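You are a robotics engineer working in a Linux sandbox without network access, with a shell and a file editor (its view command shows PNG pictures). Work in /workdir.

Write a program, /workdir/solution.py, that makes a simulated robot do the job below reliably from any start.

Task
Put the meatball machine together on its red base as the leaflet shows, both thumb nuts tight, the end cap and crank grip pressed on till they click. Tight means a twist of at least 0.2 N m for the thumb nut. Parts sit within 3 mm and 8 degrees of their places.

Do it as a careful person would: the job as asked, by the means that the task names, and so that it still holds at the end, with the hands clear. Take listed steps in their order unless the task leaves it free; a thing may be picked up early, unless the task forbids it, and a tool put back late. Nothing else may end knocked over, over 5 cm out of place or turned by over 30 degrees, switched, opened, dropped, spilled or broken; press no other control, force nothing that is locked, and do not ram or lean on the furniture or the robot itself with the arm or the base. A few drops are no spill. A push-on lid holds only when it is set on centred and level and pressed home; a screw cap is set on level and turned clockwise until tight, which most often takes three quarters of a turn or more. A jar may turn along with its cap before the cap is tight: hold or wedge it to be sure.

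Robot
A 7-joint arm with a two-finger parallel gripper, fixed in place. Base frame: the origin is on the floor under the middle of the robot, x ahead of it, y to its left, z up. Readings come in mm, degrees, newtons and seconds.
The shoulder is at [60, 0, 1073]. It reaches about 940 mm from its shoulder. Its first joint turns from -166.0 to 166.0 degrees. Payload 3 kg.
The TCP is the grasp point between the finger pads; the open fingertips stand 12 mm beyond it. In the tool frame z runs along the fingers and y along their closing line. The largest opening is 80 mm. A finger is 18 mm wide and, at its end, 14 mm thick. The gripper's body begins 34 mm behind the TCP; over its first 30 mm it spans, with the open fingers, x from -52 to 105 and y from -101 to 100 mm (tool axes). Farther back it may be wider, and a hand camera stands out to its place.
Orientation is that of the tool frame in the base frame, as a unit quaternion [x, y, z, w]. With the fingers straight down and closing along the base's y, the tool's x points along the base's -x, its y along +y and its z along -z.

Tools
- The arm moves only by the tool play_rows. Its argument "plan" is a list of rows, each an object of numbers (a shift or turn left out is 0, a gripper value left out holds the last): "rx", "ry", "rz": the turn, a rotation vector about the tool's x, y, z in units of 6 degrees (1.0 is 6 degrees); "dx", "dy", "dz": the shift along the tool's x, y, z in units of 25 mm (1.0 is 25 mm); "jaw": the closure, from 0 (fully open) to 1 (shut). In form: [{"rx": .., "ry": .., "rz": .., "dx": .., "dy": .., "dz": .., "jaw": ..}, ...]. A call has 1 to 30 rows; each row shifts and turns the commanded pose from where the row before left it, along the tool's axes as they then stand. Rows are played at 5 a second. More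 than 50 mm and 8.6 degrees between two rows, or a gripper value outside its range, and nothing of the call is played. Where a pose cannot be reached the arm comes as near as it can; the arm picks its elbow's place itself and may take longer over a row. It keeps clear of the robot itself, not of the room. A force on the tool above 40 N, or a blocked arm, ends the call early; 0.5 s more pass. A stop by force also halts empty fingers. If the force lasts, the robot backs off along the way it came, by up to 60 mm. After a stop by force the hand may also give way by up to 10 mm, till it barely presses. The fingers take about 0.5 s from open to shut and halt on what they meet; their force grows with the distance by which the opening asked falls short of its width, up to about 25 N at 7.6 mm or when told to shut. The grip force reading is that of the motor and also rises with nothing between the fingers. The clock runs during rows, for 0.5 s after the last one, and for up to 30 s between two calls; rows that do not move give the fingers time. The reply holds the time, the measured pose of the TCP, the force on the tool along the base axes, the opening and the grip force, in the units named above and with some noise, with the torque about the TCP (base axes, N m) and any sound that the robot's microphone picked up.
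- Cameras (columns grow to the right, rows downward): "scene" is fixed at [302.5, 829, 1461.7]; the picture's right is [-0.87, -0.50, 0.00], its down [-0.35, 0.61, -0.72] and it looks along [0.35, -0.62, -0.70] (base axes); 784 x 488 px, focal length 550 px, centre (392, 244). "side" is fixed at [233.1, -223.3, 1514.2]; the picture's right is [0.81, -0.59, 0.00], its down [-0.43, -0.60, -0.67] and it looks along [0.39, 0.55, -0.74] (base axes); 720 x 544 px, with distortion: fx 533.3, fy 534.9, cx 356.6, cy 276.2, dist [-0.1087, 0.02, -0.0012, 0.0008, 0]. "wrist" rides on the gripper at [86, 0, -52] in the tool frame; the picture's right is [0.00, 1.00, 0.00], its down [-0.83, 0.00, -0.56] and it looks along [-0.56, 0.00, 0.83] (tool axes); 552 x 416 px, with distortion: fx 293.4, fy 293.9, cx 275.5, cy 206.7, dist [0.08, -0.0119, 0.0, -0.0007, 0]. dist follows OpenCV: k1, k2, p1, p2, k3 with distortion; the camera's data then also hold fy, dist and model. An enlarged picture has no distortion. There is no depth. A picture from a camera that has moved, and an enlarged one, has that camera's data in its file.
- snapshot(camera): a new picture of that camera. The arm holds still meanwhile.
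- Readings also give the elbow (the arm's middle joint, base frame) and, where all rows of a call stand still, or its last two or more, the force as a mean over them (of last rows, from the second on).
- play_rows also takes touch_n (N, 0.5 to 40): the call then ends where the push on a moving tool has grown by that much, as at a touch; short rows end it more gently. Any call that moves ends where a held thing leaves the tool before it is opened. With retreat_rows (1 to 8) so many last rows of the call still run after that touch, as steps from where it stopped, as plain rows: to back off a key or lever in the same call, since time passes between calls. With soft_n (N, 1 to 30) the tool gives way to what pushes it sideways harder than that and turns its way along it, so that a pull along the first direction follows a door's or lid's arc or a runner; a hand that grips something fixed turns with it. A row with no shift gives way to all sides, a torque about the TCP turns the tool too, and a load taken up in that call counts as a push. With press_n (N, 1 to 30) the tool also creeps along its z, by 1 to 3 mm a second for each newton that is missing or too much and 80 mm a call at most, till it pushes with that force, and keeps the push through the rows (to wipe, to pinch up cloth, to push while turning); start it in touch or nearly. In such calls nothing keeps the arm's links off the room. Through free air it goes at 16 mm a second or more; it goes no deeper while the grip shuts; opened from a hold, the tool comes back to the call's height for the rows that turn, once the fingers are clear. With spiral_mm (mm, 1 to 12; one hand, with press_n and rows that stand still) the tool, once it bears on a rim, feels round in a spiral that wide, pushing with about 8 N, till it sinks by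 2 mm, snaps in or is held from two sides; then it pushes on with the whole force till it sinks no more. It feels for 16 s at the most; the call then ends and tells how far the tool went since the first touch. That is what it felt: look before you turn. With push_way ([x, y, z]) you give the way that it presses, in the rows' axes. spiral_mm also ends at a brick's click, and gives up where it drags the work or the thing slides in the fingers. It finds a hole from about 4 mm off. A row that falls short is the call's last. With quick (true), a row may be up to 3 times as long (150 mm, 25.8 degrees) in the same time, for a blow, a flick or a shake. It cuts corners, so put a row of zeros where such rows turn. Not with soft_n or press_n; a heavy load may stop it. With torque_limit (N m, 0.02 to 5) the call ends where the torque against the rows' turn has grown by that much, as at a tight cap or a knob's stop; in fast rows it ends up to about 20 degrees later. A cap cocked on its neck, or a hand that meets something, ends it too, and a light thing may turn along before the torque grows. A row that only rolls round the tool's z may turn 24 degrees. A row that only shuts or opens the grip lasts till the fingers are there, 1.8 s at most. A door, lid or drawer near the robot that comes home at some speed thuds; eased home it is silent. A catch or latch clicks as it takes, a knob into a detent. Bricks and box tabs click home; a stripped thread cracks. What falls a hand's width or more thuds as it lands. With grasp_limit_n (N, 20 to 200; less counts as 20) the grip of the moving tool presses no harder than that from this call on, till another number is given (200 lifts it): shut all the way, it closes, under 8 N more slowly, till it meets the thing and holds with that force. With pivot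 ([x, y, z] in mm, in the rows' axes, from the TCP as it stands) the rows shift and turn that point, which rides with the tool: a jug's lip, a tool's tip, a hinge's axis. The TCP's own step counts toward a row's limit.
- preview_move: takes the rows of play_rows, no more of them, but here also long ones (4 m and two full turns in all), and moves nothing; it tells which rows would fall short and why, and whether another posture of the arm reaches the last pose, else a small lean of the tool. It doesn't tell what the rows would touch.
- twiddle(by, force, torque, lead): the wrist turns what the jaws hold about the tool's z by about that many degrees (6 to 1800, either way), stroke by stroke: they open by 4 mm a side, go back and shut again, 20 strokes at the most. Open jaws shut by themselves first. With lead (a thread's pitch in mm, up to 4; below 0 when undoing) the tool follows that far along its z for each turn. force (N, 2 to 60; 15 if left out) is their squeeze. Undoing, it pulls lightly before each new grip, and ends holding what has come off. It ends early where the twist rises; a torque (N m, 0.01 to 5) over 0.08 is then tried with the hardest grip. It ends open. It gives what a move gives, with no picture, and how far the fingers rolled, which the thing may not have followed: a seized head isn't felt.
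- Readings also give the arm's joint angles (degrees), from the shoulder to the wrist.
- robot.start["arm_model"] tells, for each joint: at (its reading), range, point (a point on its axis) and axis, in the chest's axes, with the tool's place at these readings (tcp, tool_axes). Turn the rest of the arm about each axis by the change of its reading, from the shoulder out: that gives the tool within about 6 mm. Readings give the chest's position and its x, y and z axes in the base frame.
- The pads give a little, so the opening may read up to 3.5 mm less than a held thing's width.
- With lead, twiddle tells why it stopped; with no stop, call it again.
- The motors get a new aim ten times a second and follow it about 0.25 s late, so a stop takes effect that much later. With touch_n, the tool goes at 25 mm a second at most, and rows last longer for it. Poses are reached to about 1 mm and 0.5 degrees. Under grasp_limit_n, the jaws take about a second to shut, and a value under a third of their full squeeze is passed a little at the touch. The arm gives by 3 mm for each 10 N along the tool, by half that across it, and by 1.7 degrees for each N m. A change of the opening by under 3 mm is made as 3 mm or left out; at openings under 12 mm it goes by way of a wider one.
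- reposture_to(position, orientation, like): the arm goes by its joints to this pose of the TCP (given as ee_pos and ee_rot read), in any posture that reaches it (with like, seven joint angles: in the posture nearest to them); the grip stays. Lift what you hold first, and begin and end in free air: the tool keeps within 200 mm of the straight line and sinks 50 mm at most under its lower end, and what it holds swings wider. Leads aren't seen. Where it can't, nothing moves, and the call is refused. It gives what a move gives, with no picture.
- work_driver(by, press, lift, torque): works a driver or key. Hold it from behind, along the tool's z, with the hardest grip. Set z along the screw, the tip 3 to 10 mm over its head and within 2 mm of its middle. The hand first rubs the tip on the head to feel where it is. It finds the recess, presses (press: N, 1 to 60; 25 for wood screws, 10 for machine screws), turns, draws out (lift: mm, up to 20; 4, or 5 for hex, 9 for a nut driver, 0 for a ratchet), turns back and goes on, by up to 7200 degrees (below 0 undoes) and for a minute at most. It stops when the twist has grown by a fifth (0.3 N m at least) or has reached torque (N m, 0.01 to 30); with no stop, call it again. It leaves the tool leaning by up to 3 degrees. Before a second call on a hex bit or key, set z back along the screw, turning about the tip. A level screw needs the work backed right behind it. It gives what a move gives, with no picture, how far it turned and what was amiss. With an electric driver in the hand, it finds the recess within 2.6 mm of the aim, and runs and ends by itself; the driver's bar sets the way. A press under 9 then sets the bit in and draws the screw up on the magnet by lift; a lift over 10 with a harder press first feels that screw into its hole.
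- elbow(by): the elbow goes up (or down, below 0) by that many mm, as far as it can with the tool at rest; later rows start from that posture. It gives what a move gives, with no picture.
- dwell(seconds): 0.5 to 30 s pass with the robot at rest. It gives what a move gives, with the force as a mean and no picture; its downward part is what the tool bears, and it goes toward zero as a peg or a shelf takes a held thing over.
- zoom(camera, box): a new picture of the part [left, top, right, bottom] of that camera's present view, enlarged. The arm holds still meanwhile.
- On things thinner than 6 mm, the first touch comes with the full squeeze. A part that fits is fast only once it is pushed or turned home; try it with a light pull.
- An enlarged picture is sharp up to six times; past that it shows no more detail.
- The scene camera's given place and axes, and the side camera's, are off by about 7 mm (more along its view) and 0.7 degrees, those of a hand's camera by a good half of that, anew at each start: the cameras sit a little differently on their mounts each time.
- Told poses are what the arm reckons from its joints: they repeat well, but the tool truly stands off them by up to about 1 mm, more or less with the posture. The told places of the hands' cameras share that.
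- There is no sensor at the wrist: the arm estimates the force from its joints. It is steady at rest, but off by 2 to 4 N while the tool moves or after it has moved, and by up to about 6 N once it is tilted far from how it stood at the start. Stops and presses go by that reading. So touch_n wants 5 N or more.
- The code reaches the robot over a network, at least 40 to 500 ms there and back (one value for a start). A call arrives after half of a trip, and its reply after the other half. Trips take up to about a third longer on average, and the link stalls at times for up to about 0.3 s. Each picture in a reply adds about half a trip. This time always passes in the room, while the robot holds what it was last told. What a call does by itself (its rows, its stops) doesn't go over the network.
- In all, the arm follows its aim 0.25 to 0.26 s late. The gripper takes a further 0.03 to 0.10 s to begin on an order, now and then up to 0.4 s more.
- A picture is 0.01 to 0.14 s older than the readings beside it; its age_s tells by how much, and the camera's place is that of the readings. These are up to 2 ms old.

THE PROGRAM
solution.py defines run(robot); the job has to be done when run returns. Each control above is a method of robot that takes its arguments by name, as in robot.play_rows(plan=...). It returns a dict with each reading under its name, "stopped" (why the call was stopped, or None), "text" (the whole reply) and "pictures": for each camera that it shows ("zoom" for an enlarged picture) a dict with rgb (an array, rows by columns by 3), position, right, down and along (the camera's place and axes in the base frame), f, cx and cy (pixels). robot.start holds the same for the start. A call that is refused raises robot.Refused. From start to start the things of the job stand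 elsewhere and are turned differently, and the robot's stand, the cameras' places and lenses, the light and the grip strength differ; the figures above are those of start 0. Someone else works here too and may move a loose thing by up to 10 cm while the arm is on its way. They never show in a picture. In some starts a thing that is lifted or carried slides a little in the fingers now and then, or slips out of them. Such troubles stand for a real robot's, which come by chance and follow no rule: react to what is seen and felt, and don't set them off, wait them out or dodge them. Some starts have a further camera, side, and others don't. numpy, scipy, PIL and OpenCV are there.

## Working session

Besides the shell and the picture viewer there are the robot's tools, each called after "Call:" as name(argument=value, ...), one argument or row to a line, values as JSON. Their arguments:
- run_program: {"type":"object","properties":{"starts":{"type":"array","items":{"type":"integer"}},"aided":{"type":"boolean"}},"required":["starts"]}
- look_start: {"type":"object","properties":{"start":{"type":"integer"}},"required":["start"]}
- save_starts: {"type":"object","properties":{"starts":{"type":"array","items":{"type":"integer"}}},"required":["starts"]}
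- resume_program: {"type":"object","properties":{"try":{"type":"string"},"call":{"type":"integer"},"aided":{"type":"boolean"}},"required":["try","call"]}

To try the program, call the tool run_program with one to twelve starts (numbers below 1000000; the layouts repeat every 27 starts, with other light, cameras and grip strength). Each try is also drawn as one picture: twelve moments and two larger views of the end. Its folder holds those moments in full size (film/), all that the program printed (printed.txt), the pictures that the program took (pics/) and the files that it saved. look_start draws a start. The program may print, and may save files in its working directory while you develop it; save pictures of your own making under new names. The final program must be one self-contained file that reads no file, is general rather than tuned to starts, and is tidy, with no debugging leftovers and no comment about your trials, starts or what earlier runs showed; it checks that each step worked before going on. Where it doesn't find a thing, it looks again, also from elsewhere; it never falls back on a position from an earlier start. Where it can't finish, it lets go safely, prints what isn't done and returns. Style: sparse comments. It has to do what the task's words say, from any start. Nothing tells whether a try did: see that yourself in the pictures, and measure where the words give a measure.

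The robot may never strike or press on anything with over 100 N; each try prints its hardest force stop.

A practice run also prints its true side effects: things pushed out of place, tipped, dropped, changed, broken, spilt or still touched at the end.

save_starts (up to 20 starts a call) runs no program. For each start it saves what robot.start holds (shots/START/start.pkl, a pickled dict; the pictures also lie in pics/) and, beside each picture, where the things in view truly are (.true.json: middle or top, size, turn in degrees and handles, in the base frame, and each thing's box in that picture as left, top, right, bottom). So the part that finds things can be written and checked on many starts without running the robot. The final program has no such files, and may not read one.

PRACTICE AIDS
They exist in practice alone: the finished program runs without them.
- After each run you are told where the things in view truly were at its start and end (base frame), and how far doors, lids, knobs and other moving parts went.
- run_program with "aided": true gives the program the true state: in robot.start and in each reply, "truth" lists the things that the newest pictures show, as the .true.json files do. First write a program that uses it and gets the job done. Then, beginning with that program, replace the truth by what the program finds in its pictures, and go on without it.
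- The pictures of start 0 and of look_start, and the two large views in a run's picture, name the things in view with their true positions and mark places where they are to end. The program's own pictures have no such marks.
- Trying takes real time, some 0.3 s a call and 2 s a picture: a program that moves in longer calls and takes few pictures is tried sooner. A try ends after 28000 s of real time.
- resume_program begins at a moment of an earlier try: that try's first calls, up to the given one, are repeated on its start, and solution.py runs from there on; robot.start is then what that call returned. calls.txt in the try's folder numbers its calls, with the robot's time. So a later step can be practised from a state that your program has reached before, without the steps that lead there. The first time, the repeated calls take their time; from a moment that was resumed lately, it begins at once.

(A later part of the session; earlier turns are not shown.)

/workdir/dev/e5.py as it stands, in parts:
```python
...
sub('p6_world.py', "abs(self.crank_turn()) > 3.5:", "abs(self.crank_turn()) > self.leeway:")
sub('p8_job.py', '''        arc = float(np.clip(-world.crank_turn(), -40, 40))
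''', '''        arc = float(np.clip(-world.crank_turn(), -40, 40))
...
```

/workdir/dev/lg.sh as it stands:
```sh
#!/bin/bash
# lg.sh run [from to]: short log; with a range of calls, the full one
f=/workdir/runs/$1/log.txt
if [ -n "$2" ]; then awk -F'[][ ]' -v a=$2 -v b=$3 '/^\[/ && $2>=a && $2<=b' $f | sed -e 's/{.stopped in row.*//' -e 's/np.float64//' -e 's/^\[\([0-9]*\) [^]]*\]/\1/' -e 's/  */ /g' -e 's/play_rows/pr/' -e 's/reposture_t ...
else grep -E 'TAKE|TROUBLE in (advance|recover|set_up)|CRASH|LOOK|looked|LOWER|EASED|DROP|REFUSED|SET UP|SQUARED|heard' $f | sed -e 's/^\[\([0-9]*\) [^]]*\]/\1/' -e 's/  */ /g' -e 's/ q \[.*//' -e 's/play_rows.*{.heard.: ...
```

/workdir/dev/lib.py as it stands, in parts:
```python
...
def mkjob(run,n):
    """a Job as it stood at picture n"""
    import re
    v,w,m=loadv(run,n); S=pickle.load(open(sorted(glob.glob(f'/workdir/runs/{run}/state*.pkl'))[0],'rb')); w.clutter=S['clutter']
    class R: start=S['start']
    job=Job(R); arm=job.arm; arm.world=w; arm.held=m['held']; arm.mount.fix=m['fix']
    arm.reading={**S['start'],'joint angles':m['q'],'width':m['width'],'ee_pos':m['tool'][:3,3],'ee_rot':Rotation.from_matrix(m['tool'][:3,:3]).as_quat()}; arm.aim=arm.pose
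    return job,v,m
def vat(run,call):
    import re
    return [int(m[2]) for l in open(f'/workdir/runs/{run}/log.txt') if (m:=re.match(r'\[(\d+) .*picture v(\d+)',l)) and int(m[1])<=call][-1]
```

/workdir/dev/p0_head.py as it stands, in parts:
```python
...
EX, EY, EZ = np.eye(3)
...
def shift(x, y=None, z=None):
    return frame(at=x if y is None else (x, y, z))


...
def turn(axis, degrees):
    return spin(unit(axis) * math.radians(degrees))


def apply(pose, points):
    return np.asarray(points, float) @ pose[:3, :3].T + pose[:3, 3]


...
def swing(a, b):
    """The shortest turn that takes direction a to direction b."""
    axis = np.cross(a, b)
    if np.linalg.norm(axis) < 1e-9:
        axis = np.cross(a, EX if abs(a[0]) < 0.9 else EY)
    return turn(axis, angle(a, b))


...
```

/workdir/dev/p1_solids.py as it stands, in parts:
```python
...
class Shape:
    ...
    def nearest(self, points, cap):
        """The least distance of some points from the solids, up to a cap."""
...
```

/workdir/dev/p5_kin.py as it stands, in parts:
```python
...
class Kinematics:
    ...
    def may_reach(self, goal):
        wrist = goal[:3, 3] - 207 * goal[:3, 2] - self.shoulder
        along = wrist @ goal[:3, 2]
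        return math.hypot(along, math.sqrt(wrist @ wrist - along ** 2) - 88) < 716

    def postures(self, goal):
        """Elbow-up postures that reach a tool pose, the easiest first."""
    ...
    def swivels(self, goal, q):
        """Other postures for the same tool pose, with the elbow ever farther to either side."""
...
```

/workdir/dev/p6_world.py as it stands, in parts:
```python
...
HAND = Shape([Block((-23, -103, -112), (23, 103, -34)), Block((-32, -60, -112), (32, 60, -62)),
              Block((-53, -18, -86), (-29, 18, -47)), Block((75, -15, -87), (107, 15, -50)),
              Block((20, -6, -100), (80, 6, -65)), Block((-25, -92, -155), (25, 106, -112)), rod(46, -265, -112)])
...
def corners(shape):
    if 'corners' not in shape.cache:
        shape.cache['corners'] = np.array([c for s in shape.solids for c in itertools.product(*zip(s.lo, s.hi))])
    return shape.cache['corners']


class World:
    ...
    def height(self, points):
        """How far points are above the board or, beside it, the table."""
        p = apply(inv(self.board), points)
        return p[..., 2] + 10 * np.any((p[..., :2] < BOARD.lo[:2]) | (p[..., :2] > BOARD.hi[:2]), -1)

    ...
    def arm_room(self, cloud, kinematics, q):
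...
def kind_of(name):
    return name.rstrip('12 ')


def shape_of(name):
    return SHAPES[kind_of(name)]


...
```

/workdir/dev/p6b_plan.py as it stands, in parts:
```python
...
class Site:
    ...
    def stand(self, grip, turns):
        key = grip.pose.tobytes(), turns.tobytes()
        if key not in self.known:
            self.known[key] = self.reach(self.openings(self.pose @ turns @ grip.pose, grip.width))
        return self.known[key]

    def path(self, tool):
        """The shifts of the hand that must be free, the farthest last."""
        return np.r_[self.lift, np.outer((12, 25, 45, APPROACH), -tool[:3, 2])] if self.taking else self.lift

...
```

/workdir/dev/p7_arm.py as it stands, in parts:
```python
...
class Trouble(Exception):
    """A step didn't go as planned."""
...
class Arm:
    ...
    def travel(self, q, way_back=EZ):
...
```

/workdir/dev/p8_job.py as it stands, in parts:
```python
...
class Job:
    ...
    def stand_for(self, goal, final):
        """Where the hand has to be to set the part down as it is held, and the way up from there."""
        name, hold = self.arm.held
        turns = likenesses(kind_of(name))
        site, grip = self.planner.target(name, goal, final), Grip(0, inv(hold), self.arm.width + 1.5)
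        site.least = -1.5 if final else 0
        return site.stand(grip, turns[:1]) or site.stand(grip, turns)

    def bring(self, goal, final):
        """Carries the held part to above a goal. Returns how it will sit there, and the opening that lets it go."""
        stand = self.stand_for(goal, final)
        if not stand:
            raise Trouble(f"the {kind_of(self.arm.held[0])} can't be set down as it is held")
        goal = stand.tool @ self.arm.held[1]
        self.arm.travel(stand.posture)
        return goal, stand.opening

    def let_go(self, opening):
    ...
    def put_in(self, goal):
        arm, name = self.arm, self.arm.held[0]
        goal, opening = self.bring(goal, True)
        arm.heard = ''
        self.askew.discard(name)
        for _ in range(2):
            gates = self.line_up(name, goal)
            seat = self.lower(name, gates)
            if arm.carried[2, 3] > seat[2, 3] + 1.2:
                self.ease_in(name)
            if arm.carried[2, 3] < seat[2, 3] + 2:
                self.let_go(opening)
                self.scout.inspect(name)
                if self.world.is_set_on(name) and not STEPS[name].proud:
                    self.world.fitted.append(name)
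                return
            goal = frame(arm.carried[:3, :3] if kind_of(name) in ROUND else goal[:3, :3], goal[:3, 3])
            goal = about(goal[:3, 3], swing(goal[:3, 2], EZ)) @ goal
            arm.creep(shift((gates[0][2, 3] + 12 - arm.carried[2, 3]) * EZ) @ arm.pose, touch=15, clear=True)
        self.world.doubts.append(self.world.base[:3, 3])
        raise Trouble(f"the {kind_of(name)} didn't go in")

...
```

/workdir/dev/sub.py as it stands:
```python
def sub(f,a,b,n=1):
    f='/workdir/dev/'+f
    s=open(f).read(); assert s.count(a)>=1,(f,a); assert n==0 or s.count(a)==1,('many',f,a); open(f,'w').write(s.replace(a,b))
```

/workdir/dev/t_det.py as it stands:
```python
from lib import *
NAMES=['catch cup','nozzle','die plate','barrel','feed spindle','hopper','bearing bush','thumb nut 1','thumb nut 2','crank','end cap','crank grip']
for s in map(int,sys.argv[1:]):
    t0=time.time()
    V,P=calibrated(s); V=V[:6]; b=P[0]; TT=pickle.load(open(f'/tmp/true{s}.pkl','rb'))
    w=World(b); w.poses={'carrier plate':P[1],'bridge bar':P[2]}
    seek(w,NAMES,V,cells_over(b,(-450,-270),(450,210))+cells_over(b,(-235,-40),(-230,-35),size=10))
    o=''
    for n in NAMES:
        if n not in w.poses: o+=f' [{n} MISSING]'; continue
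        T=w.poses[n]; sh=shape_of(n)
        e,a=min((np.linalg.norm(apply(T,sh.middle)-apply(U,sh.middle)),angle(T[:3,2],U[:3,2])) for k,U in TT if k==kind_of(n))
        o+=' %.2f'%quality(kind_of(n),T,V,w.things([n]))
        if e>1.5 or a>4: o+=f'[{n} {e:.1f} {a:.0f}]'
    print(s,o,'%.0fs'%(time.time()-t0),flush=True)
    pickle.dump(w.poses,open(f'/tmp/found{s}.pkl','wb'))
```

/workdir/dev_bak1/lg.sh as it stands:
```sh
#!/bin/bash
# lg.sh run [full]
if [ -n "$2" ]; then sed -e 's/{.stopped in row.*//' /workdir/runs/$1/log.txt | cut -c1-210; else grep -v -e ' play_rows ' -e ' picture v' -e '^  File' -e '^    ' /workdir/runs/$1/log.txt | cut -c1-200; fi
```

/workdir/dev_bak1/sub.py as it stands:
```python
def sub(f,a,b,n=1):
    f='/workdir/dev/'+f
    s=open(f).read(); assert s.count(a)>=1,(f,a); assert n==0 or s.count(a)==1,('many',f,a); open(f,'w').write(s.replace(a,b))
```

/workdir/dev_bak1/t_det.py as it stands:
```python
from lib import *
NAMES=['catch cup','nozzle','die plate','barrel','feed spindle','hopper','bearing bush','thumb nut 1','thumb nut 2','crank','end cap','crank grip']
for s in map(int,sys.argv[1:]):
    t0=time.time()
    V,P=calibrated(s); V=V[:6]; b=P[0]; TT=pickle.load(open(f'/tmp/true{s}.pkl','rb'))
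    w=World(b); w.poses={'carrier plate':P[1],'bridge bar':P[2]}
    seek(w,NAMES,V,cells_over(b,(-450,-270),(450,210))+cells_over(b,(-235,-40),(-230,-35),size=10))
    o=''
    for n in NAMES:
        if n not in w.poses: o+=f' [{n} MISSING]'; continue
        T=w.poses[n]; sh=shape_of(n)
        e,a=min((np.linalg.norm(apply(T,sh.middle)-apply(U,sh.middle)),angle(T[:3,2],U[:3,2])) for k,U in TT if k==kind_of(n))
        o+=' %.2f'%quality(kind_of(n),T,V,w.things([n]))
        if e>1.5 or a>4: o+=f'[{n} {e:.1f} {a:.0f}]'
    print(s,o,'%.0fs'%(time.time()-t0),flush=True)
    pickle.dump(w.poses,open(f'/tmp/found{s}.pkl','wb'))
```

```bash
cd /workdir/dev; cat > /tmp/e.py <<'E'
import sys; sys.path.insert(0,'/workdir/dev')
from sub import sub
sub('p8_job.py','''        stand = self.stand_for(goal, final)
        if not stand:
            raise Trouble(f"the {kind_of(self.arm.held[0])} can't be set down as it is held")
        goal = stand.tool @ self.arm.held[1]
        self.arm.travel(stand.posture)
        return goal, stand.opening
''','''        for _ in range(2):
            if stand := self.stand_for(goal, final):
                with contextlib.suppress(Refusal):
                    self.arm.travel(stand.posture)
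                    return stand.tool @ self.arm.held[1], stand.opening
        raise Trouble(f"the {kind_of(self.arm.held[0])} can't be set down as it is held")
''')
E
python /tmp/e.py; ls /tmp/cal*.pkl /tmp/true*.pkl | tr '\n' ' '; nproc; S=$(ls /tmp/cal*.pkl | sed 's/[^0-9]//g' | tr '\n' ' '); echo $S | xargs -n1 -P4 timeout 500 python t_det.py
```

```text
/tmp/cal0.pkl /tmp/cal1.pkl /tmp/cal10.pkl /tmp/cal11.pkl /tmp/cal12.pkl /tmp/cal13.pkl /tmp/cal2.pkl /tmp/cal3.pkl /tmp/cal4.pkl /tmp/cal5.pkl /tmp/cal6.pkl /tmp/cal7.pkl /tmp/cal8.pkl /tmp/cal9.pkl /tmp/true0.pkl /tmp/true1.pkl /tmp/true10.pkl /tmp/true11.pkl /tmp/true12.pkl /tmp/true13.pkl /tmp/true2.pkl /tmp/true3.pkl /tmp/true4.pkl /tmp/true5.pkl /tmp/true6.pkl /tmp/true7.pkl /tmp/true8.pkl /tmp/true9.pkl 2
1  0.57 0.66 0.59 0.59 0.50 0.67 0.60 0.63 0.63 0.54[crank 1.9 1] 0.75 0.66 144s
0  0.46 0.58 0.52 0.53 0.50 0.59 0.62 0.62 0.59 0.52[crank 1.8 0] 0.48 0.51 157s
11  0.52 0.61 0.58 0.57 0.52 0.66 0.59 0.62 0.60 0.52[crank 2.0 1] 0.70 0.51 160s
10  0.51 0.62 0.60 0.53 0.59 0.64 0.56 0.61 0.59 0.56[crank 1.9 1] 0.71 0.59 178s
12  0.51 0.60 0.60 0.59 0.53 0.64 0.55 0.64 0.62 0.53 0.70 0.60 158s
2  0.52 0.57 0.58 0.57 0.58 0.64 0.66 0.63 0.62 0.52[crank 1.8 2] 0.72 0.63 156s
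3  0.50 0.57 0.61 0.57 0.59 0.64 0.58 0.62 0.61 0.52[crank 1.6 1] 0.74 0.59 151s
13  0.45 0.55 0.49 0.54 0.48 0.59 0.48 0.56 0.56 0.50 0.63 0.45 214s
4  0.48 0.59 0.56 0.52 0.53 0.62 0.55 0.61 0.60 0.55[crank 1.9 0] 0.62 0.56 153s
5  0.46 0.55 0.51 0.52 0.47 0.61 0.48 0.55 0.52 0.52[crank 1.5 1] 0.62 0.52 155s
6  0.53 0.61 0.60 0.57 0.47 0.65 0.58 0.65 0.62 0.56[crank 1.8 1] 0.69 0.64 151s
7  0.47 0.58 0.59 0.58 0.50 0.62 0.60 0.59 0.59 0.53[crank 1.8 1] 0.63 0.58 141s
8  0.52 0.55 0.60 0.58 0.55 0.63 0.53 0.61 0.59 0.55[crank 2.0 0] 0.69 0.59 99s
9  0.55 0.61 0.62 0.58 0.63 0.65 0.58 0.62 0.59 0.56[crank 2.0 1] 0.73 0.57 86s
```

```bash
cd /workdir/dev; ./mk.sh d_log.py; cat mk.sh; python -c "import sys; sys.path.insert(0,'/workdir'); import solution"
```

```text
2417 ../solution.py
#!/bin/bash
cd /workdir/dev; cat p[0-9]*.py "$@" > ../solution.py; python3 -m py_compile ../solution.py && wc -l ../solution.py
```

Call:
run_program(
  starts=[65,54,63,59],
  aided=true,
)

```text
start 65: the program ran to its end; ended at 841 s after 653 calls; force stops 0; side effects: none; picture: runs/023_start65/film.png
truly, at the start (base frame, mm): catch cup middle [204.0, 778.0, 767.0], turned 167.0 degrees; carrier plate middle [395.0, 479.0, 766.0], turned -45.0 degrees; nozzle middle [264.0, 540.0, 766.0], turned -58.0 degrees; die plate middle [127.0, 595.0, 754.0], turned -8.0 degrees; barrel middle [303.0, 787.0, 776.0], turned -138.0 degrees; feed spindle middle [156.0, 783.0, 767.0], turned -11.0 degrees; hopper middle [336.0, 646.0, 765.0], turned 126.0 degrees; bridge bar middle [348.0, 433.0, 766.0], turned -45.0 degrees; bearing bush middle [616.0, 535.0, 762.0], turned -109.0 degrees; crank middle [548.0, 629.0, 767.0], turned -41.0 degrees; thumb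 nut middle [670.0, 491.0, 757.0], turned -96.0 degrees; thumb nut middle [665.0, 400.0, 757.0], turned 122.0 degrees; end cap middle [580.0, 240.0, 758.0], turned -45.0 degrees; crank grip middle [713.0, 444.0, 761.0], turned 105.0 degrees; blue work board middle [445.0, 530.0, 760.0], turned -45.0 degrees; machine base middle [470.0, 555.0, 844.0], turned -45.0 degrees
truly, at the end (base frame, mm): catch cup middle [470.0, 556.0, 783.0], turned -8.0 degrees; carrier plate middle [471.0, 556.0, 826.0], turned -45.0 degrees; nozzle middle [471.0, 556.0, 830.0], turned 32.0 degrees; die plate middle [471.0, 556.0, 844.0], turned 51.0 degrees; barrel middle [471.0, 557.0, 865.0], turned 132.0 degrees; feed spindle middle [471.0, 557.0, 904.0], turned -30.0 degrees; hopper middle [471.0, 557.0, 898.0], turned -71.0 degrees; bridge bar middle [471.0, 555.0, 922.0], turned -45.0 degrees; bearing bush middle [553.0, 669.0, 752.0], turned 40.0 degrees; crank middle [526.0, 313.0, 767.0], turned -145.0 degrees; thumb nut middle [670.0, 491.0, 757.0], turned -96.0 degrees; thumb nut middle [665.0, 400.0, 757.0], turned 122.0 degrees; end cap middle [580.0, 240.0, 758.0], turned -45.0 degrees; crank grip middle [713.0, 444.0, 761.0], turned 105.0 degrees; machine leaflet middle [615.0, 817.0, 873.0], turned -45.0 degrees; machine base middle [470.0, 555.0, 844.0], turned -45.0 degrees
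feed spindle: the feed spindle isn't seen in the fingers
feed spindle: the feed spindle slipped out of the fingers
bearing bush: the bearing bush slipped out of the fingers
bearing bush: the bearing bush slipped out of the fingers
bearing bush: no way was found to take the bearing bush
bearing bush: no way was found to take the bearing bush
bearing bush: no way was found to take the bearing bush
bearing bush: no way was found to take the bearing bush
bearing bush: no way was found to take the bearing bush
bearing bush: no way was found to take the bearing bush
bearing bush: no way was found to take the bearing bush
bearing bush: no way was found to take the bearing bush
bearing bush: no way was found to take the bearing bush
bearing bush: no way was found to take the bearing bush
bearing bush: no way was found to take the bearing bush
bearing bush: no way was found to take the bearing bush
Stopped: the bearing bush couldn't be fitted.
Not fitted: bearing bush, thumb nut 1, thumb nut 2, crank, end cap, crank grip.
fitted 8 robot 841 s, real 2338 s

start 54: the program ran to its end; ended at 1277 s after 677 calls; force stops 0; side effects: none; picture: runs/023_start54/film.png
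truly, at the start (base frame, mm): catch cup middle [552.0, 344.0, 767.0], turned 41.0 degrees; carrier plate middle [618.0, 210.0, 766.0], turned -90.0 degrees; nozzle middle [624.0, 474.0, 766.0], turned 174.0 degrees; die plate middle [576.0, 557.0, 762.0], turned -82.0 degrees; barrel middle [548.0, 479.0, 776.0], turned -151.0 degrees; feed spindle middle [782.0, 532.0, 765.0], turned -119.0 degrees; hopper middle [816.0, 476.0, 765.0], turned 170.0 degrees; bridge bar middle [552.0, 210.0, 766.0], turned -90.0 degrees; bearing bush middle [604.0, 69.0, 762.0], turned -144.0 degrees; crank middle [701.0, 76.0, 767.0], turned 149.0 degrees; thumb nut middle [830.0, 105.0, 757.0], turned -118.0 degrees; thumb nut middle [633.0, -65.0, 757.0], turned 70.0 degrees; end cap middle [517.0, -38.0, 749.0], turned 95.0 degrees; crank grip middle [821.0, -16.0, 761.0], turned 63.0 degrees
truly, at the end (base frame, mm): catch cup middle [725.0, 209.0, 783.0], turned -63.0 degrees; carrier plate middle [725.0, 209.0, 826.0], turned -89.0 degrees; nozzle middle [724.0, 210.0, 830.0], turned 115.0 degrees; die plate middle [724.0, 210.0, 844.0], turned 91.0 degrees; barrel middle [724.0, 210.0, 865.0], turned 153.0 degrees; feed spindle middle [724.0, 209.0, 904.0], turned -89.0 degrees; hopper middle [724.0, 210.0, 898.0], turned -145.0 degrees; bridge bar middle [725.0, 209.0, 922.0], turned -89.0 degrees; bearing bush middle [724.0, 208.0, 931.0], turned -114.0 degrees; crank middle [725.0, 175.0, 959.0], turned -89.0 degrees; thumb nut middle [726.0, 142.0, 933.0], turned 38.0 degrees; thumb nut middle [724.0, 274.0, 933.0], turned 23.0 degrees; end cap middle [724.0, 207.0, 963.0], turned -107.0 degrees; crank grip middle [725.0, 141.0, 971.0], turned -67.0 degrees;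 machine base middle [725.0, 208.0, 844.0], turned -89.0 degrees; blue work board middle [690.0, 210.0, 760.0], turned -90.0 degrees
The machine is put together.
fitted 14 robot 1277 s, real 4015 s

start 63: the program ran to its end; ended at 1072 s after 644 calls; force stops 0; side effects: none; picture: runs/023_start63/film.png
truly, at the start (base frame, mm): catch cup middle [372.0, 449.0, 765.0], turned 2.0 degrees; carrier plate middle [468.0, 210.0, 766.0], turned -90.0 degrees; nozzle middle [591.0, 502.0, 766.0], turned -85.0 degrees; die plate middle [385.0, 532.0, 759.0], turned 169.0 degrees; barrel middle [508.0, 375.0, 776.0], turned -124.0 degrees; feed spindle middle [540.0, 440.0, 810.0], turned -90.0 degrees; hopper middle [625.0, 380.0, 765.0], turned -90.0 degrees; bridge bar middle [402.0, 210.0, 766.0], turned -90.0 degrees; bearing bush middle [690.0, 175.0, 762.0], turned -89.0 degrees; crank middle [565.0, -21.0, 767.0], turned 72.0 degrees; thumb nut middle [507.0, 85.0, 757.0], turned 52.0 degrees; thumb nut middle [484.0, -13.0, 757.0], turned 135.0 degrees; end cap middle [415.0, -86.0, 758.0], turned 24.0 degrees; crank grip middle [568.0, 50.0, 761.0], turned -10.0 degrees; machine base middle [575.0, 210.0, 844.0], turned -90.0 degrees; blue work board middle [540.0, 210.0, 760.0], turned -90.0 degrees
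truly, at the end (base frame, mm): catch cup middle [575.0, 210.0, 783.0], turned -68.0 degrees; carrier plate middle [575.0, 209.0, 826.0], turned -89.0 degrees; nozzle middle [576.0, 209.0, 830.0], turned -143.0 degrees; die plate middle [575.0, 209.0, 844.0], turned 90.0 degrees; barrel middle [576.0, 208.0, 865.0], turned -139.0 degrees; feed spindle middle [575.0, 208.0, 904.0], turned -89.0 degrees; hopper middle [576.0, 208.0, 898.0], turned -87.0 degrees; bridge bar middle [575.0, 209.0, 922.0], turned -89.0 degrees; bearing bush middle [576.0, 208.0, 931.0], turned 151.0 degrees; crank middle [577.0, 174.0, 959.0], turned -89.0 degrees; thumb nut middle [573.0, 275.0, 933.0], turned -40.0 degrees; thumb nut middle [576.0, 143.0, 933.0], turned 169.0 degrees; end cap middle [576.0, 207.0, 963.0], turned 42.0 degrees; crank grip middle [578.0, 141.0, 971.0], turned 154.0 degrees; machine base middle [575.0, 209.0, 844.0], turned -89.0 degrees; blue work board middle [540.0, 210.0, 760.0], turned -90.0 degrees
thumb nut 1: the thumb nut isn't down on the bridge bar
The machine is put together.
fitted 14 robot 1072 s, real 3730 s

start 59: the program ran to its end; ended at 1261 s after 778 calls; force stops 0; side effects: none; picture: runs/023_start59/film.png
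truly, at the start (base frame, mm): catch cup middle [358.0, 389.0, 762.0], turned 106.0 degrees; carrier plate middle [468.0, 260.0, 766.0], turned -90.0 degrees; nozzle middle [430.0, 490.0, 768.0], turned -90.0 degrees; die plate middle [650.0, 438.0, 759.0], turned 82.0 degrees; barrel middle [354.0, 509.0, 766.0], turned -37.0 degrees; feed spindle middle [563.0, 420.0, 765.0], turned 143.0 degrees; hopper middle [538.0, 586.0, 765.0], turned -174.0 degrees; bridge bar middle [402.0, 260.0, 766.0], turned -90.0 degrees; bearing bush middle [691.0, 82.0, 762.0], turned -157.0 degrees; crank middle [390.0, 109.0, 767.0], turned 141.0 degrees; thumb nut middle [552.0, 78.0, 757.0], turned 101.0 degrees; thumb nut middle [638.0, 17.0, 757.0], turned 123.0 degrees; end cap middle [430.0, -40.0, 758.0], turned -90.0 degrees; crank grip middle [564.0, 16.0, 761.0], turned 66.0 degrees; machine base middle [575.0, 260.0, 844.0], turned -90.0 degrees; blue work board middle [540.0, 260.0, 760.0], turned -90.0 degrees
truly, at the end (base frame, mm): catch cup middle [574.0, 261.0, 783.0], turned 177.0 degrees; carrier plate middle [575.0, 261.0, 826.0], turned -90.0 degrees; nozzle middle [576.0, 261.0, 830.0], turned -76.0 degrees; die plate middle [576.0, 261.0, 844.0], turned 93.0 degrees; barrel middle [575.0, 260.0, 865.0], turned -97.0 degrees; feed spindle middle [576.0, 260.0, 904.0], turned -87.0 degrees; hopper middle [575.0, 261.0, 898.0], turned 160.0 degrees; bridge bar middle [575.0, 260.0, 922.0], turned -90.0 degrees; bearing bush middle [576.0, 259.0, 931.0], turned -21.0 degrees; crank middle [577.0, 226.0, 959.0], turned -88.0 degrees; thumb nut middle [575.0, 195.0, 933.0], turned 6.0 degrees; thumb nut middle [575.0, 327.0, 933.0], turned 51.0 degrees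; end cap middle [576.0, 258.0, 963.0], turned -73.0 degrees; crank grip middle [578.0, 193.0, 971.0], turned -99.0 degrees; machine base middle [575.0, 261.0, 844.0], turned -90.0 degrees; blue work board middle [540.0, 260.0, 760.0], turned -90.0 degrees
crank grip: the crank grip didn't go in
crank grip: the crank grip didn't go in
crank grip: the crank grip didn't go in
The machine is put together.
fitted 14 robot 1261 s, real 4624 s
```

```bash
cd /workdir; dev/lg.sh 023_start65 | sed -n 10,70p
```

```text
164 L0.5
167 TAKE barrel final cost 1.2 w 47.8 open 62 tau 10 (-280.9 44.3 0.6 | -1.0 1.8 yaw 45)
186 L0.4
189 TAKE feed spindle aside cost 3.9 w 12.0 open 26 tau 100 (-344.0 -107.4 18.2 | -39.0 50.9 yaw 36)
200 TROUBLE in advance the feed spindle isn't seen in the fingers
201 dwell DROP None (-382.8 -55.4 71.9 | -25.0 -10.4 yaw 125)
201 TROUBLE in recover the feed spindle slipped out of the fingers
203 LOOK NEAR [-344.5 -107.4 68.4] missing ['feed spindle']
224 looked [('feed spindle', '(-376.9 -89.7 7.4 | -7.3 82.7 yaw 7) err [-0.4 -0.6 -0.7] tilt 90')] missing []
224 TAKE feed spindle aside cost 4.5 w 12.0 open 20 tau 90 (-376.9 -89.7 7.4 | -7.3 82.7 yaw 7)
243 LOOK NEAR [ 91.3 -85.6 28.8] missing ['feed spindle']
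264 looked [('feed spindle', '(96.3 -72.4 17.3 | 35.1 -54.9 yaw -145) err [-0.2 -0.4 -0.7] tilt 90')] missing []
264 TAKE feed spindle final cost 4.6 w 12.0 open 26 tau 40 (96.3 -72.4 17.3 | 35.1 -54.9 yaw -145)
288 L0.0
291 TAKE hopper final cost 4.3 w 4.0 open 18 tau 40 (-160.1 -31.0 1.0 | 1.0 -0.4 yaw 46)
303 REFUSED reposture_to was refused: it found no way there; nothing moved
312 L1.0
315 TAKE bridge bar final cost 2.6 w 28.0 open 42 tau 30 (0.3 -173.3 11.1 | 0.3 -0.0 yaw -0)
338 L-0.0
341 TAKE bearing bush final cost 2.5 w 24.0 open 38 tau 20 (115.2 89.1 -0.6 | 1.8 -0.6 yaw 45)
352 play_rows DROP stopped in row 11: the held thing left the tool; the commanded pose is now the measured one (116.5 90.4 74.3 | -20.1 0.1 yaw 1)
352 TROUBLE in advance the bearing bush slipped out of the fingers
355 LOOK NEAR [115.8 90.5 46.4] missing ['bearing bush']
377 looked [('bearing bush', '(115.9 87.3 0.4 | -0.0 -0.1 yaw 45) err [-0.8 -0.5 0. ] tilt 0')] missing []
377 TAKE bearing bush final cost 2.4 w 24.0 open 38 tau 30 (115.9 87.3 0.4 | -0.0 -0.1 yaw 45)
389 REFUSED reposture_to was refused: it found no way there; nothing moved
389 REFUSED reposture_to was refused: it found no way there; nothing moved
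390 reposture_to DROP the held thing left the tool; the commanded pose is now the measured one (91.9 82.0 227.0 | -17.3 4.7 yaw -115)
390 TROUBLE in advance the bearing bush slipped out of the fingers
392 LOOK NEAR [ 91.2 96.6 203.1] missing ['bearing bush']
413 looked [('bearing bush', '(-9.5 137.8 1.5 | -85.9 4.1 yaw 88) err [-0.4 -0.8 -1.1] tilt 90')] missing []
413 TROUBLE in advance no way was found to take the bearing bush
415 LOOK NEAR [ -9.5 137.8 1.5] missing []
435 looked [] missing []
435 TROUBLE in advance no way was found to take the bearing bush
436 LOOK NEAR [ -9.9 137.9 0.3] missing []
456 looked [] missing []
456 TROUBLE in advance no way was found to take the bearing bush
457 LOOK NEAR [ -9.9 137.7 0.5] missing []
477 looked [] missing []
477 TROUBLE in advance no way was found to take the bearing bush
479 LOOK NEAR [-10. 137.8 0.3] missing []
499 looked [] missing []
499 TROUBLE in advance no way was found to take the bearing bush
501 LOOK NEAR [-10. 137.9 0.3] missing []
521 looked [] missing []
521 TROUBLE in advance no way was found to take the bearing bush
522 LOOK NEAR [-10.1 137.9 0.2] missing []
542 looked [] missing []
542 TROUBLE in advance no way was found to take the bearing bush
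543 LOOK NEAR [-10. 137.9 0.5] missing []
563 looked [] missing []
563 TROUBLE in advance no way was found to take the bearing bush
564 LOOK NEAR [-10.1 138.1 0.4] missing []
584 looked [] missing []
584 TROUBLE in advance no way was found to take the bearing bush
585 LOOK NEAR [-10.1 137.9 0.1] missing []
605 looked [] missing []
605 TROUBLE in advance no way was found to take the bearing bush
606 LOOK NEAR [-10. 138. 0.3] missing []
626 looked [] missing []
```

View /workdir/runs/023_start65/film.png

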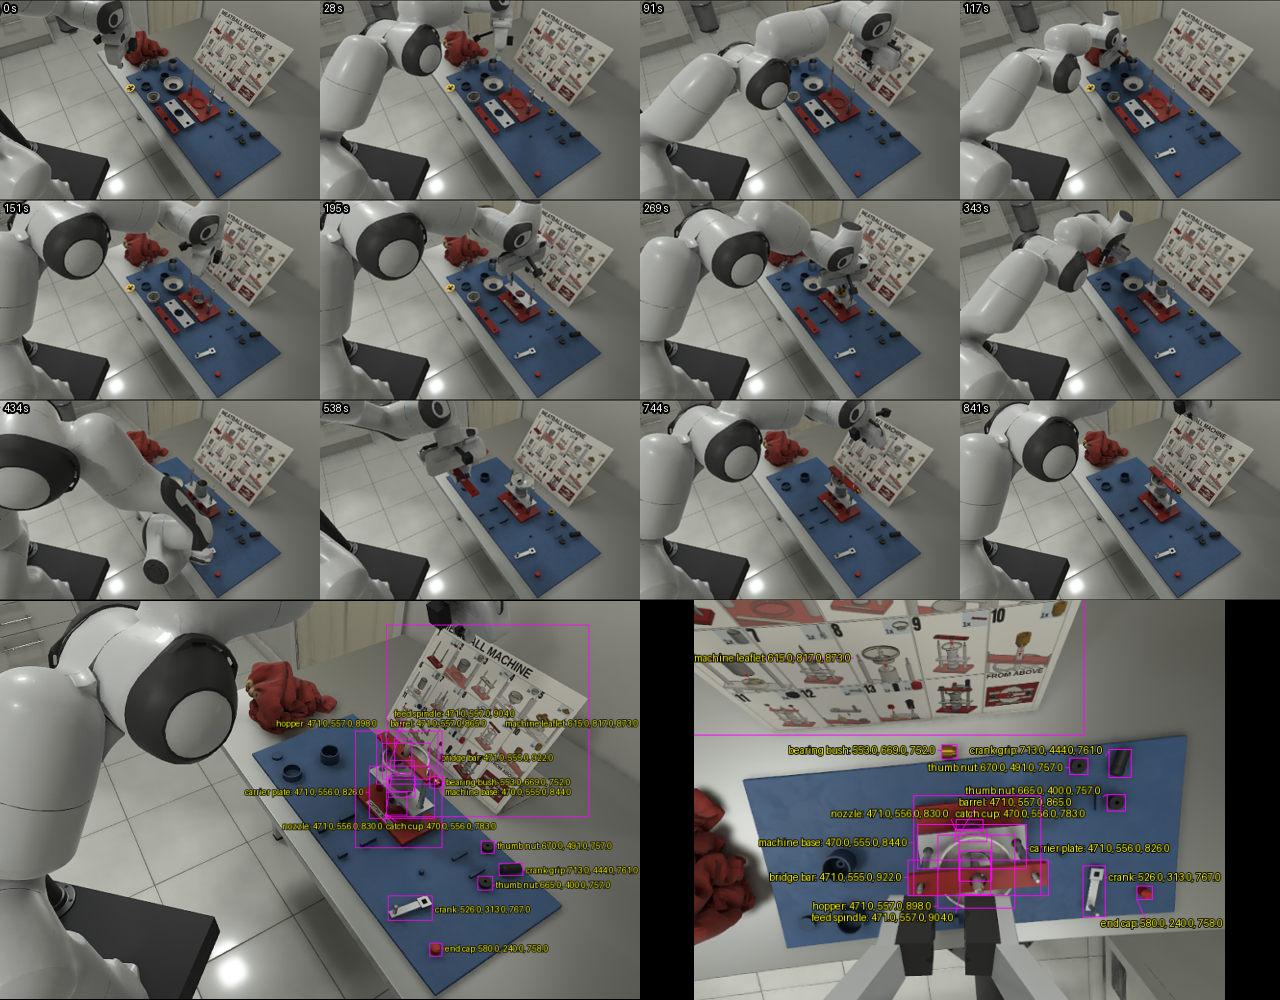

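```bash
cd /workdir; dev/lg.sh 023_start65 345 356 170; dev/lg.sh 023_start65 384 392 220; cat > /tmp/a.py <<'E'
import sys; sys.path.insert(0,'/workdir/dev')
exec(open('/workdir/dev/lib.py').read())
run='023_start65'
job,v,m=mkjob(run,vat(run,436)); w=job.world; K=job.arm.kinematics
name='bearing bush'; T=w.poses[name]; mid=apply(T,shape_of(name).middle)
print(apply(inv(w.base),mid), apply(inv(w.base),K.shoulder), np.linalg.norm(mid-K.shoulder))
c=apply(inv(w.base),w.clutter); k=(abs(c[:,0])<100)&(c[:,2]<5); print('leaflet foot y',c[k,1].min())
cloud=w.cloud((name,)); cloud=cloud[(np.linalg.norm(cloud-mid,axis=1)<330)&(w.height(cloud)>2)]
print('rows: tilt; columns: azimuth of the hand (base frame) ; best room over rolls')
AZ=range(-180,1,15)
print('   ',*['%6d'%a for a in AZ])
for tilt in range(0,81,8):
    o=[]
    for az in AZ:
        back=(w.base@turn(EZ,az)@turn(EY,tilt))[:3,2]
        best=None
        for roll in range(0,360,15):
            tool=shift(mid+7*back)@swing(EZ,-back)@turn(EZ,roll)
            if not K.may_reach(tool): break
            r=min(HAND.nearest(apply(inv(tool),cloud),20),w.height(apply(tool,corners(HAND))).min())
            if best is None or r>best[0]:
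                qs=K.postures(tool)
                if qs: best=(r,max(w.arm_room(cloud,K,q) for q in [qs[0],*K.swivels(tool,qs[0])]))
        o.append('     .' if best is None else '%3.0f/%2.0f'%best)
    print('%3d'%tilt,*o)
E
python /tmp/a.py
```

```text
345 rp (147.9 88.1 107.1 | -21.7 0.4 yaw 1) F [ 2.6 0. -0.2] Tz 0.07 w 37.4 {dq: (2.0), q: array([ 33., 59., 8., 59., 17., 66., -106.])}
346 picture v082 f 1032
346 resting 26 27 22 22 28 26 34 23 29 38 71 71 (115.1 89.4 -1.4 | -0.0 -0.1 yaw 45) err [-1.8 -0.2 -1.2] tilt 0
347 pr 12 {touch_n: 8} (125.4 89.7 53.0 | -20.1 0.0 yaw 1) F [ 0.3 -2. 1.3] Tz -0.21 w 37.4 
348 picture v083 f 802
348 resting 71 71 70 (115.2 89.6 -1.2 | -0.0 -0.1 yaw 45) err [-1.7 -0. -1.1] tilt 0
349 pr 1 {touch_n: 8} (124.2 89.6 49.6 | -20.1 0.0 yaw 1) F [-0.5 -1.2 0. ] Tz -0.15 w 37.4 
350 pr 8 {touch_n: 8} (116.7 90.1 27.0 | -20.1 0.0 yaw 1) F [ 1.3 -0.8 1.7] Tz 0.04 w 37.4 
351 pr 1 {} (116.6 90.0 26.9 | -20.1 0.0 yaw 1) F [ 1.6 -1.1 1.8] Tz 0.04 w 23.1 
352 pr DROP stopped in row 11: the held thing left the tool; the commanded pose is now the measured one (116.5 90.4 74.3 | -20.1 0.1 yaw 1)
352 TROUBLE in grasp the bearing bush slipped out of the fingers
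352 TROUBLE in take the bearing bush slipped out of the fingers
352 TROUBLE in advance the bearing bush slipped out of the fingers
352 RECOVER
353 dwell 0 {seconds: 0.5} (116.6 90.3 74.1 | -20.1 0.0 yaw 1) F [-0.3 -1.2 0.4] Tz -0.02 w 0.0 
354 pr 1 {} (116.6 90.3 74.1 | -20.1 0.0 yaw 1) F [-0.4 -1.1 0.6] Tz -0.02 w 10.1 
355 pr 9 {touch_n: 25} (132.3 90.3 112.8 | -20.1 0.0 yaw 1) F [ 0. -2.1 0. ] Tz -0.07 w 10.1 
355 ADVANCE bearing bush grip force 0.1
355 LOOK NEAR [115.8 90.5 46.4] missing [bearing bush]
356 rp (131.9 90.0 243.5 | -20.1 0.1 yaw 1) F [ 0.7 -1.6 0.6] Tz -0.15 w 10.1 {dq: (1.1), q: array([ 34., 51., 7., 53., 15., 78., -100.])}
384 pr 1 {touch_n: 8} (127.3 87.4 49.6 | -29.8 0.1 yaw -180) F [ 0.7 -1.5 1.9] Tz -0.09 w 38.1 
385 pr 8 {touch_n: 8} (115.2 87.4 28.7 | -29.8 0.1 yaw -180) F [ 1.5 -1.3 0.7] Tz 0.08 w 38.1 
386 pr 1 {} (115.2 87.2 28.4 | -29.8 0.1 yaw -180) F [ 1.2 -1.5 0.6] Tz 0.07 w 22.8 
387 pr 11 {touch_n: 15} (115.0 87.2 79.4 | -29.7 0.1 yaw -180) F [ 1.2 -1.9 -1.1] Tz -0.11 w 22.8 
387 grasped w 22.8 force 36.4
388 picture v090 f 673
388 hold q 67 67 moved [-0.5 -0.4 0.5] rot [ 0.2 -0.3 0.2] (115.4 86.8 51.3 | -0.6 0.1 yaw 45) err [-1.4 -0.8 -0. ] tilt 1
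389 rp (115.0 87.2 209.8 | -29.8 0.1 yaw -180) F [ 0.9 -3.3 1.1] Tz -0.05 w 22.8 {dq: (0.4), q: array([34., 53., 6., 56., 25., 76., 76.])}
389 REFUSED reposture_to was refused: it found no way there; nothing moved
389 REFUSED reposture_to was refused: it found no way there; nothing moved
390 reposture_to DROP the held thing left the tool; the commanded pose is now the measured one (91.9 82.0 227.0 | -17.3 4.7 yaw -115)
390 TROUBLE in bring the bearing bush slipped out of the fingers
390 TROUBLE in advance the bearing bush slipped out of the fingers
390 RECOVER
391 dwell 0 {seconds: 0.5} (91.8 82.1 226.9 | -17.3 4.7 yaw -115) F [-0.2 -2.1 0. ] Tz 0.02 w 0.0 
392 pr 1 {} (91.8 82.0 226.9 | -17.3 4.7 yaw -115) F [-0.2 -2.1 0. ] Tz 0.02 w 10.1 
392 ADVANCE bearing bush grip force 0.2
392 LOOK NEAR [ 91.2 96.6 203.1] missing [bearing bush]
[-21.86 138.7    0.6 ] [ 104.66 -682.76  321.13] 890.8105897671511
leaflet foot y 183.10519552935818
rows: tilt; columns: azimuth of the hand (base frame) ; best room over rolls
      -180   -165   -150   -135   -120   -105    -90    -75    -60    -45    -30    -15      0
  0      .      .      .      .      .      .      .      .      .      .      .      .      .
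  8      .      .      .      .      .      .      .      .      .      .      .      .      .
 16      .      .      .      .  11/-46   4/-47  -1/-48  -2/-47   3/-46   8/-47      .      .      .
 24      .      .      .   2/-48   1/-48 -16/-44 -26/-44 -27/-47 -18/-48  -3/-50   7/-48      .      .
 32      .      .      .  -8/-43 -19/-45 -31/-40 -45/-33 -45/-31 -36/-47 -11/-51  -2/-51      .      .
 40      .      .      . -12/-33 -33/-37 -45/-25 -46/-14 -45/-13 -45/-32 -26/-43  -7/-52      .      .
 48      .      .      . -15/-23 -21/-32 -45/-15 -46/-2 -45/-4 -45/-30 -24/-47 -13/-47      .      .
 56      .      .      . -17/-16 -33/-29 -45/-42 -45/-33 -45/-42 -45/-49 -26/-46 -16/-49      .      .
 64      .      .      . -23/-11 -34/-24 -45/-43 -45/-28 -45/-49 -45/-43 -40/-49 -23/-42      .      .
 72      .      .      . -33/-10 -33/-8 -43/-25 -44/-41      . -45/-39 -33/-42 -33/-19      .      .
 80      .      .      . -42/-20 -42/-10 -42/-7 -42/-20 -44/-19 -46/-22 -42/-22 -42/-15      .      .
```

```bash
cd /workdir; dev/lg.sh 023_start59 | tail -32; dev/lg.sh 023_start63 | tail -22
```

```text
485 L-1.0
488 TAKE end cap final cost 2.4 w 18.0 open 32 tau 0 (298.2 -148.3 -2.0 | 0.0 -0.1 yaw 89)
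508 L-1.1
519 heard 'snap'}
532 TAKE crank grip final cost 3.8 w 20.0 open 34 tau 40 (236.9 -29.2 9.6 | 28.1 61.6 yaw 61)
550 L23.2
551 EASED (66.6 0.0 223.8 | 0.1 0.0 yaw 179)
558 L23.1
559 EASED (66.9 0.3 223.8 | -0.0 -0.5 yaw 179)
560 TROUBLE in advance the crank grip didn't go in
571 LOOK NEAR [-0. -0. -0.] missing []
592 looked [] missing []
592 TAKE crank grip final cost 0.8 w 20.0 open 34 tau 0 (311.3 51.7 -0.9 | 0.0 -0.1 yaw -95)
609 L25.2
610 EASED (67.1 2.5 200.4 | 0.6 -0.1 yaw 43)
616 L25.7
617 EASED (67.9 4.1 200.0 | 0.3 -0.5 yaw 43)
618 TROUBLE in advance the crank grip didn't go in
629 LOOK NEAR [0. 0. 0.] missing []
650 looked [] missing []
650 TAKE crank grip final cost 0.8 w 20.0 open 34 tau 0 (311.2 49.3 -1.1 | 0.0 -0.1 yaw -95)
668 L19.3
669 EASED (65.0 1.8 222.6 | -0.1 -0.3 yaw 16)
676 L19.7
677 EASED (65.1 1.6 222.5 | -0.1 -0.3 yaw 16)
678 TROUBLE in advance the crank grip didn't go in
689 LOOK NEAR [0. 0. 0.] missing []
710 looked [] missing []
710 TAKE crank grip final cost 0.7 w 20.0 open 34 tau 0 (310.3 50.1 -1.6 | 0.0 -0.1 yaw -95)
729 L1.6
730 EASED (66.8 3.6 199.7 | 0.3 -0.3 yaw -164)
770 heard 'snap'}
261 L2.9
262 EASED (1.3 0.3 167.5 | 0.0 -0.2 yaw -30)
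265 TAKE thumb nut 1 final cost 1.2 w 24.6 open 39 tau 0 (222.9 -92.8 -2.0 | -0.0 -0.0 yaw 89)
284 L-1.6
314 TROUBLE in advance the thumb nut isn't down on the bridge bar
363 TAKE thumb nut 2 final cost 1.2 w 24.6 open 39 tau 0 (123.7 -69.4 -1.2 | -0.0 -0.0 yaw 89)
383 L-1.6
482 SQUARED (0.6 0.9 93.5 | -0.3 0.4 yaw -0)
482 TAKE crank final cost 3.0 w 21.6 open 36 tau 0 (260.4 -23.6 -2.2 | -0.0 -0.0 yaw 161)
504 L-0.2
507 TAKE end cap final cost 2.8 w 18.0 open 32 tau 0 (291.7 -166.4 -1.1 | -0.0 -0.0 yaw 89)
529 L-1.2
540 heard 'snap'}
553 TAKE crank grip aside cost 6.2 w 20.0 open 34 tau 140 (163.0 11.7 8.4 | -11.0 -78.9 yaw -109)
558 NOT TAKEN
558 TAKE crank grip aside cost 5.9 w 20.0 open 34 tau 140 (157.4 12.1 8.6 | -13.6 -76.2 yaw -107)
578 TAKE crank grip final cost 5.0 w 20.0 open 34 tau 70 (312.9 44.5 8.8 | -11.7 -78.2 yaw -108)
603 L0.2
606 TAKE crank grip final cost 0.9 w 20.0 open 34 tau 0 (67.2 1.4 200.0 | 3.8 0.3 yaw -136)
625 L2.2
626 EASED (67.4 2.5 199.8 | 0.1 -0.2 yaw 43)
637 heard 'snap'}
```

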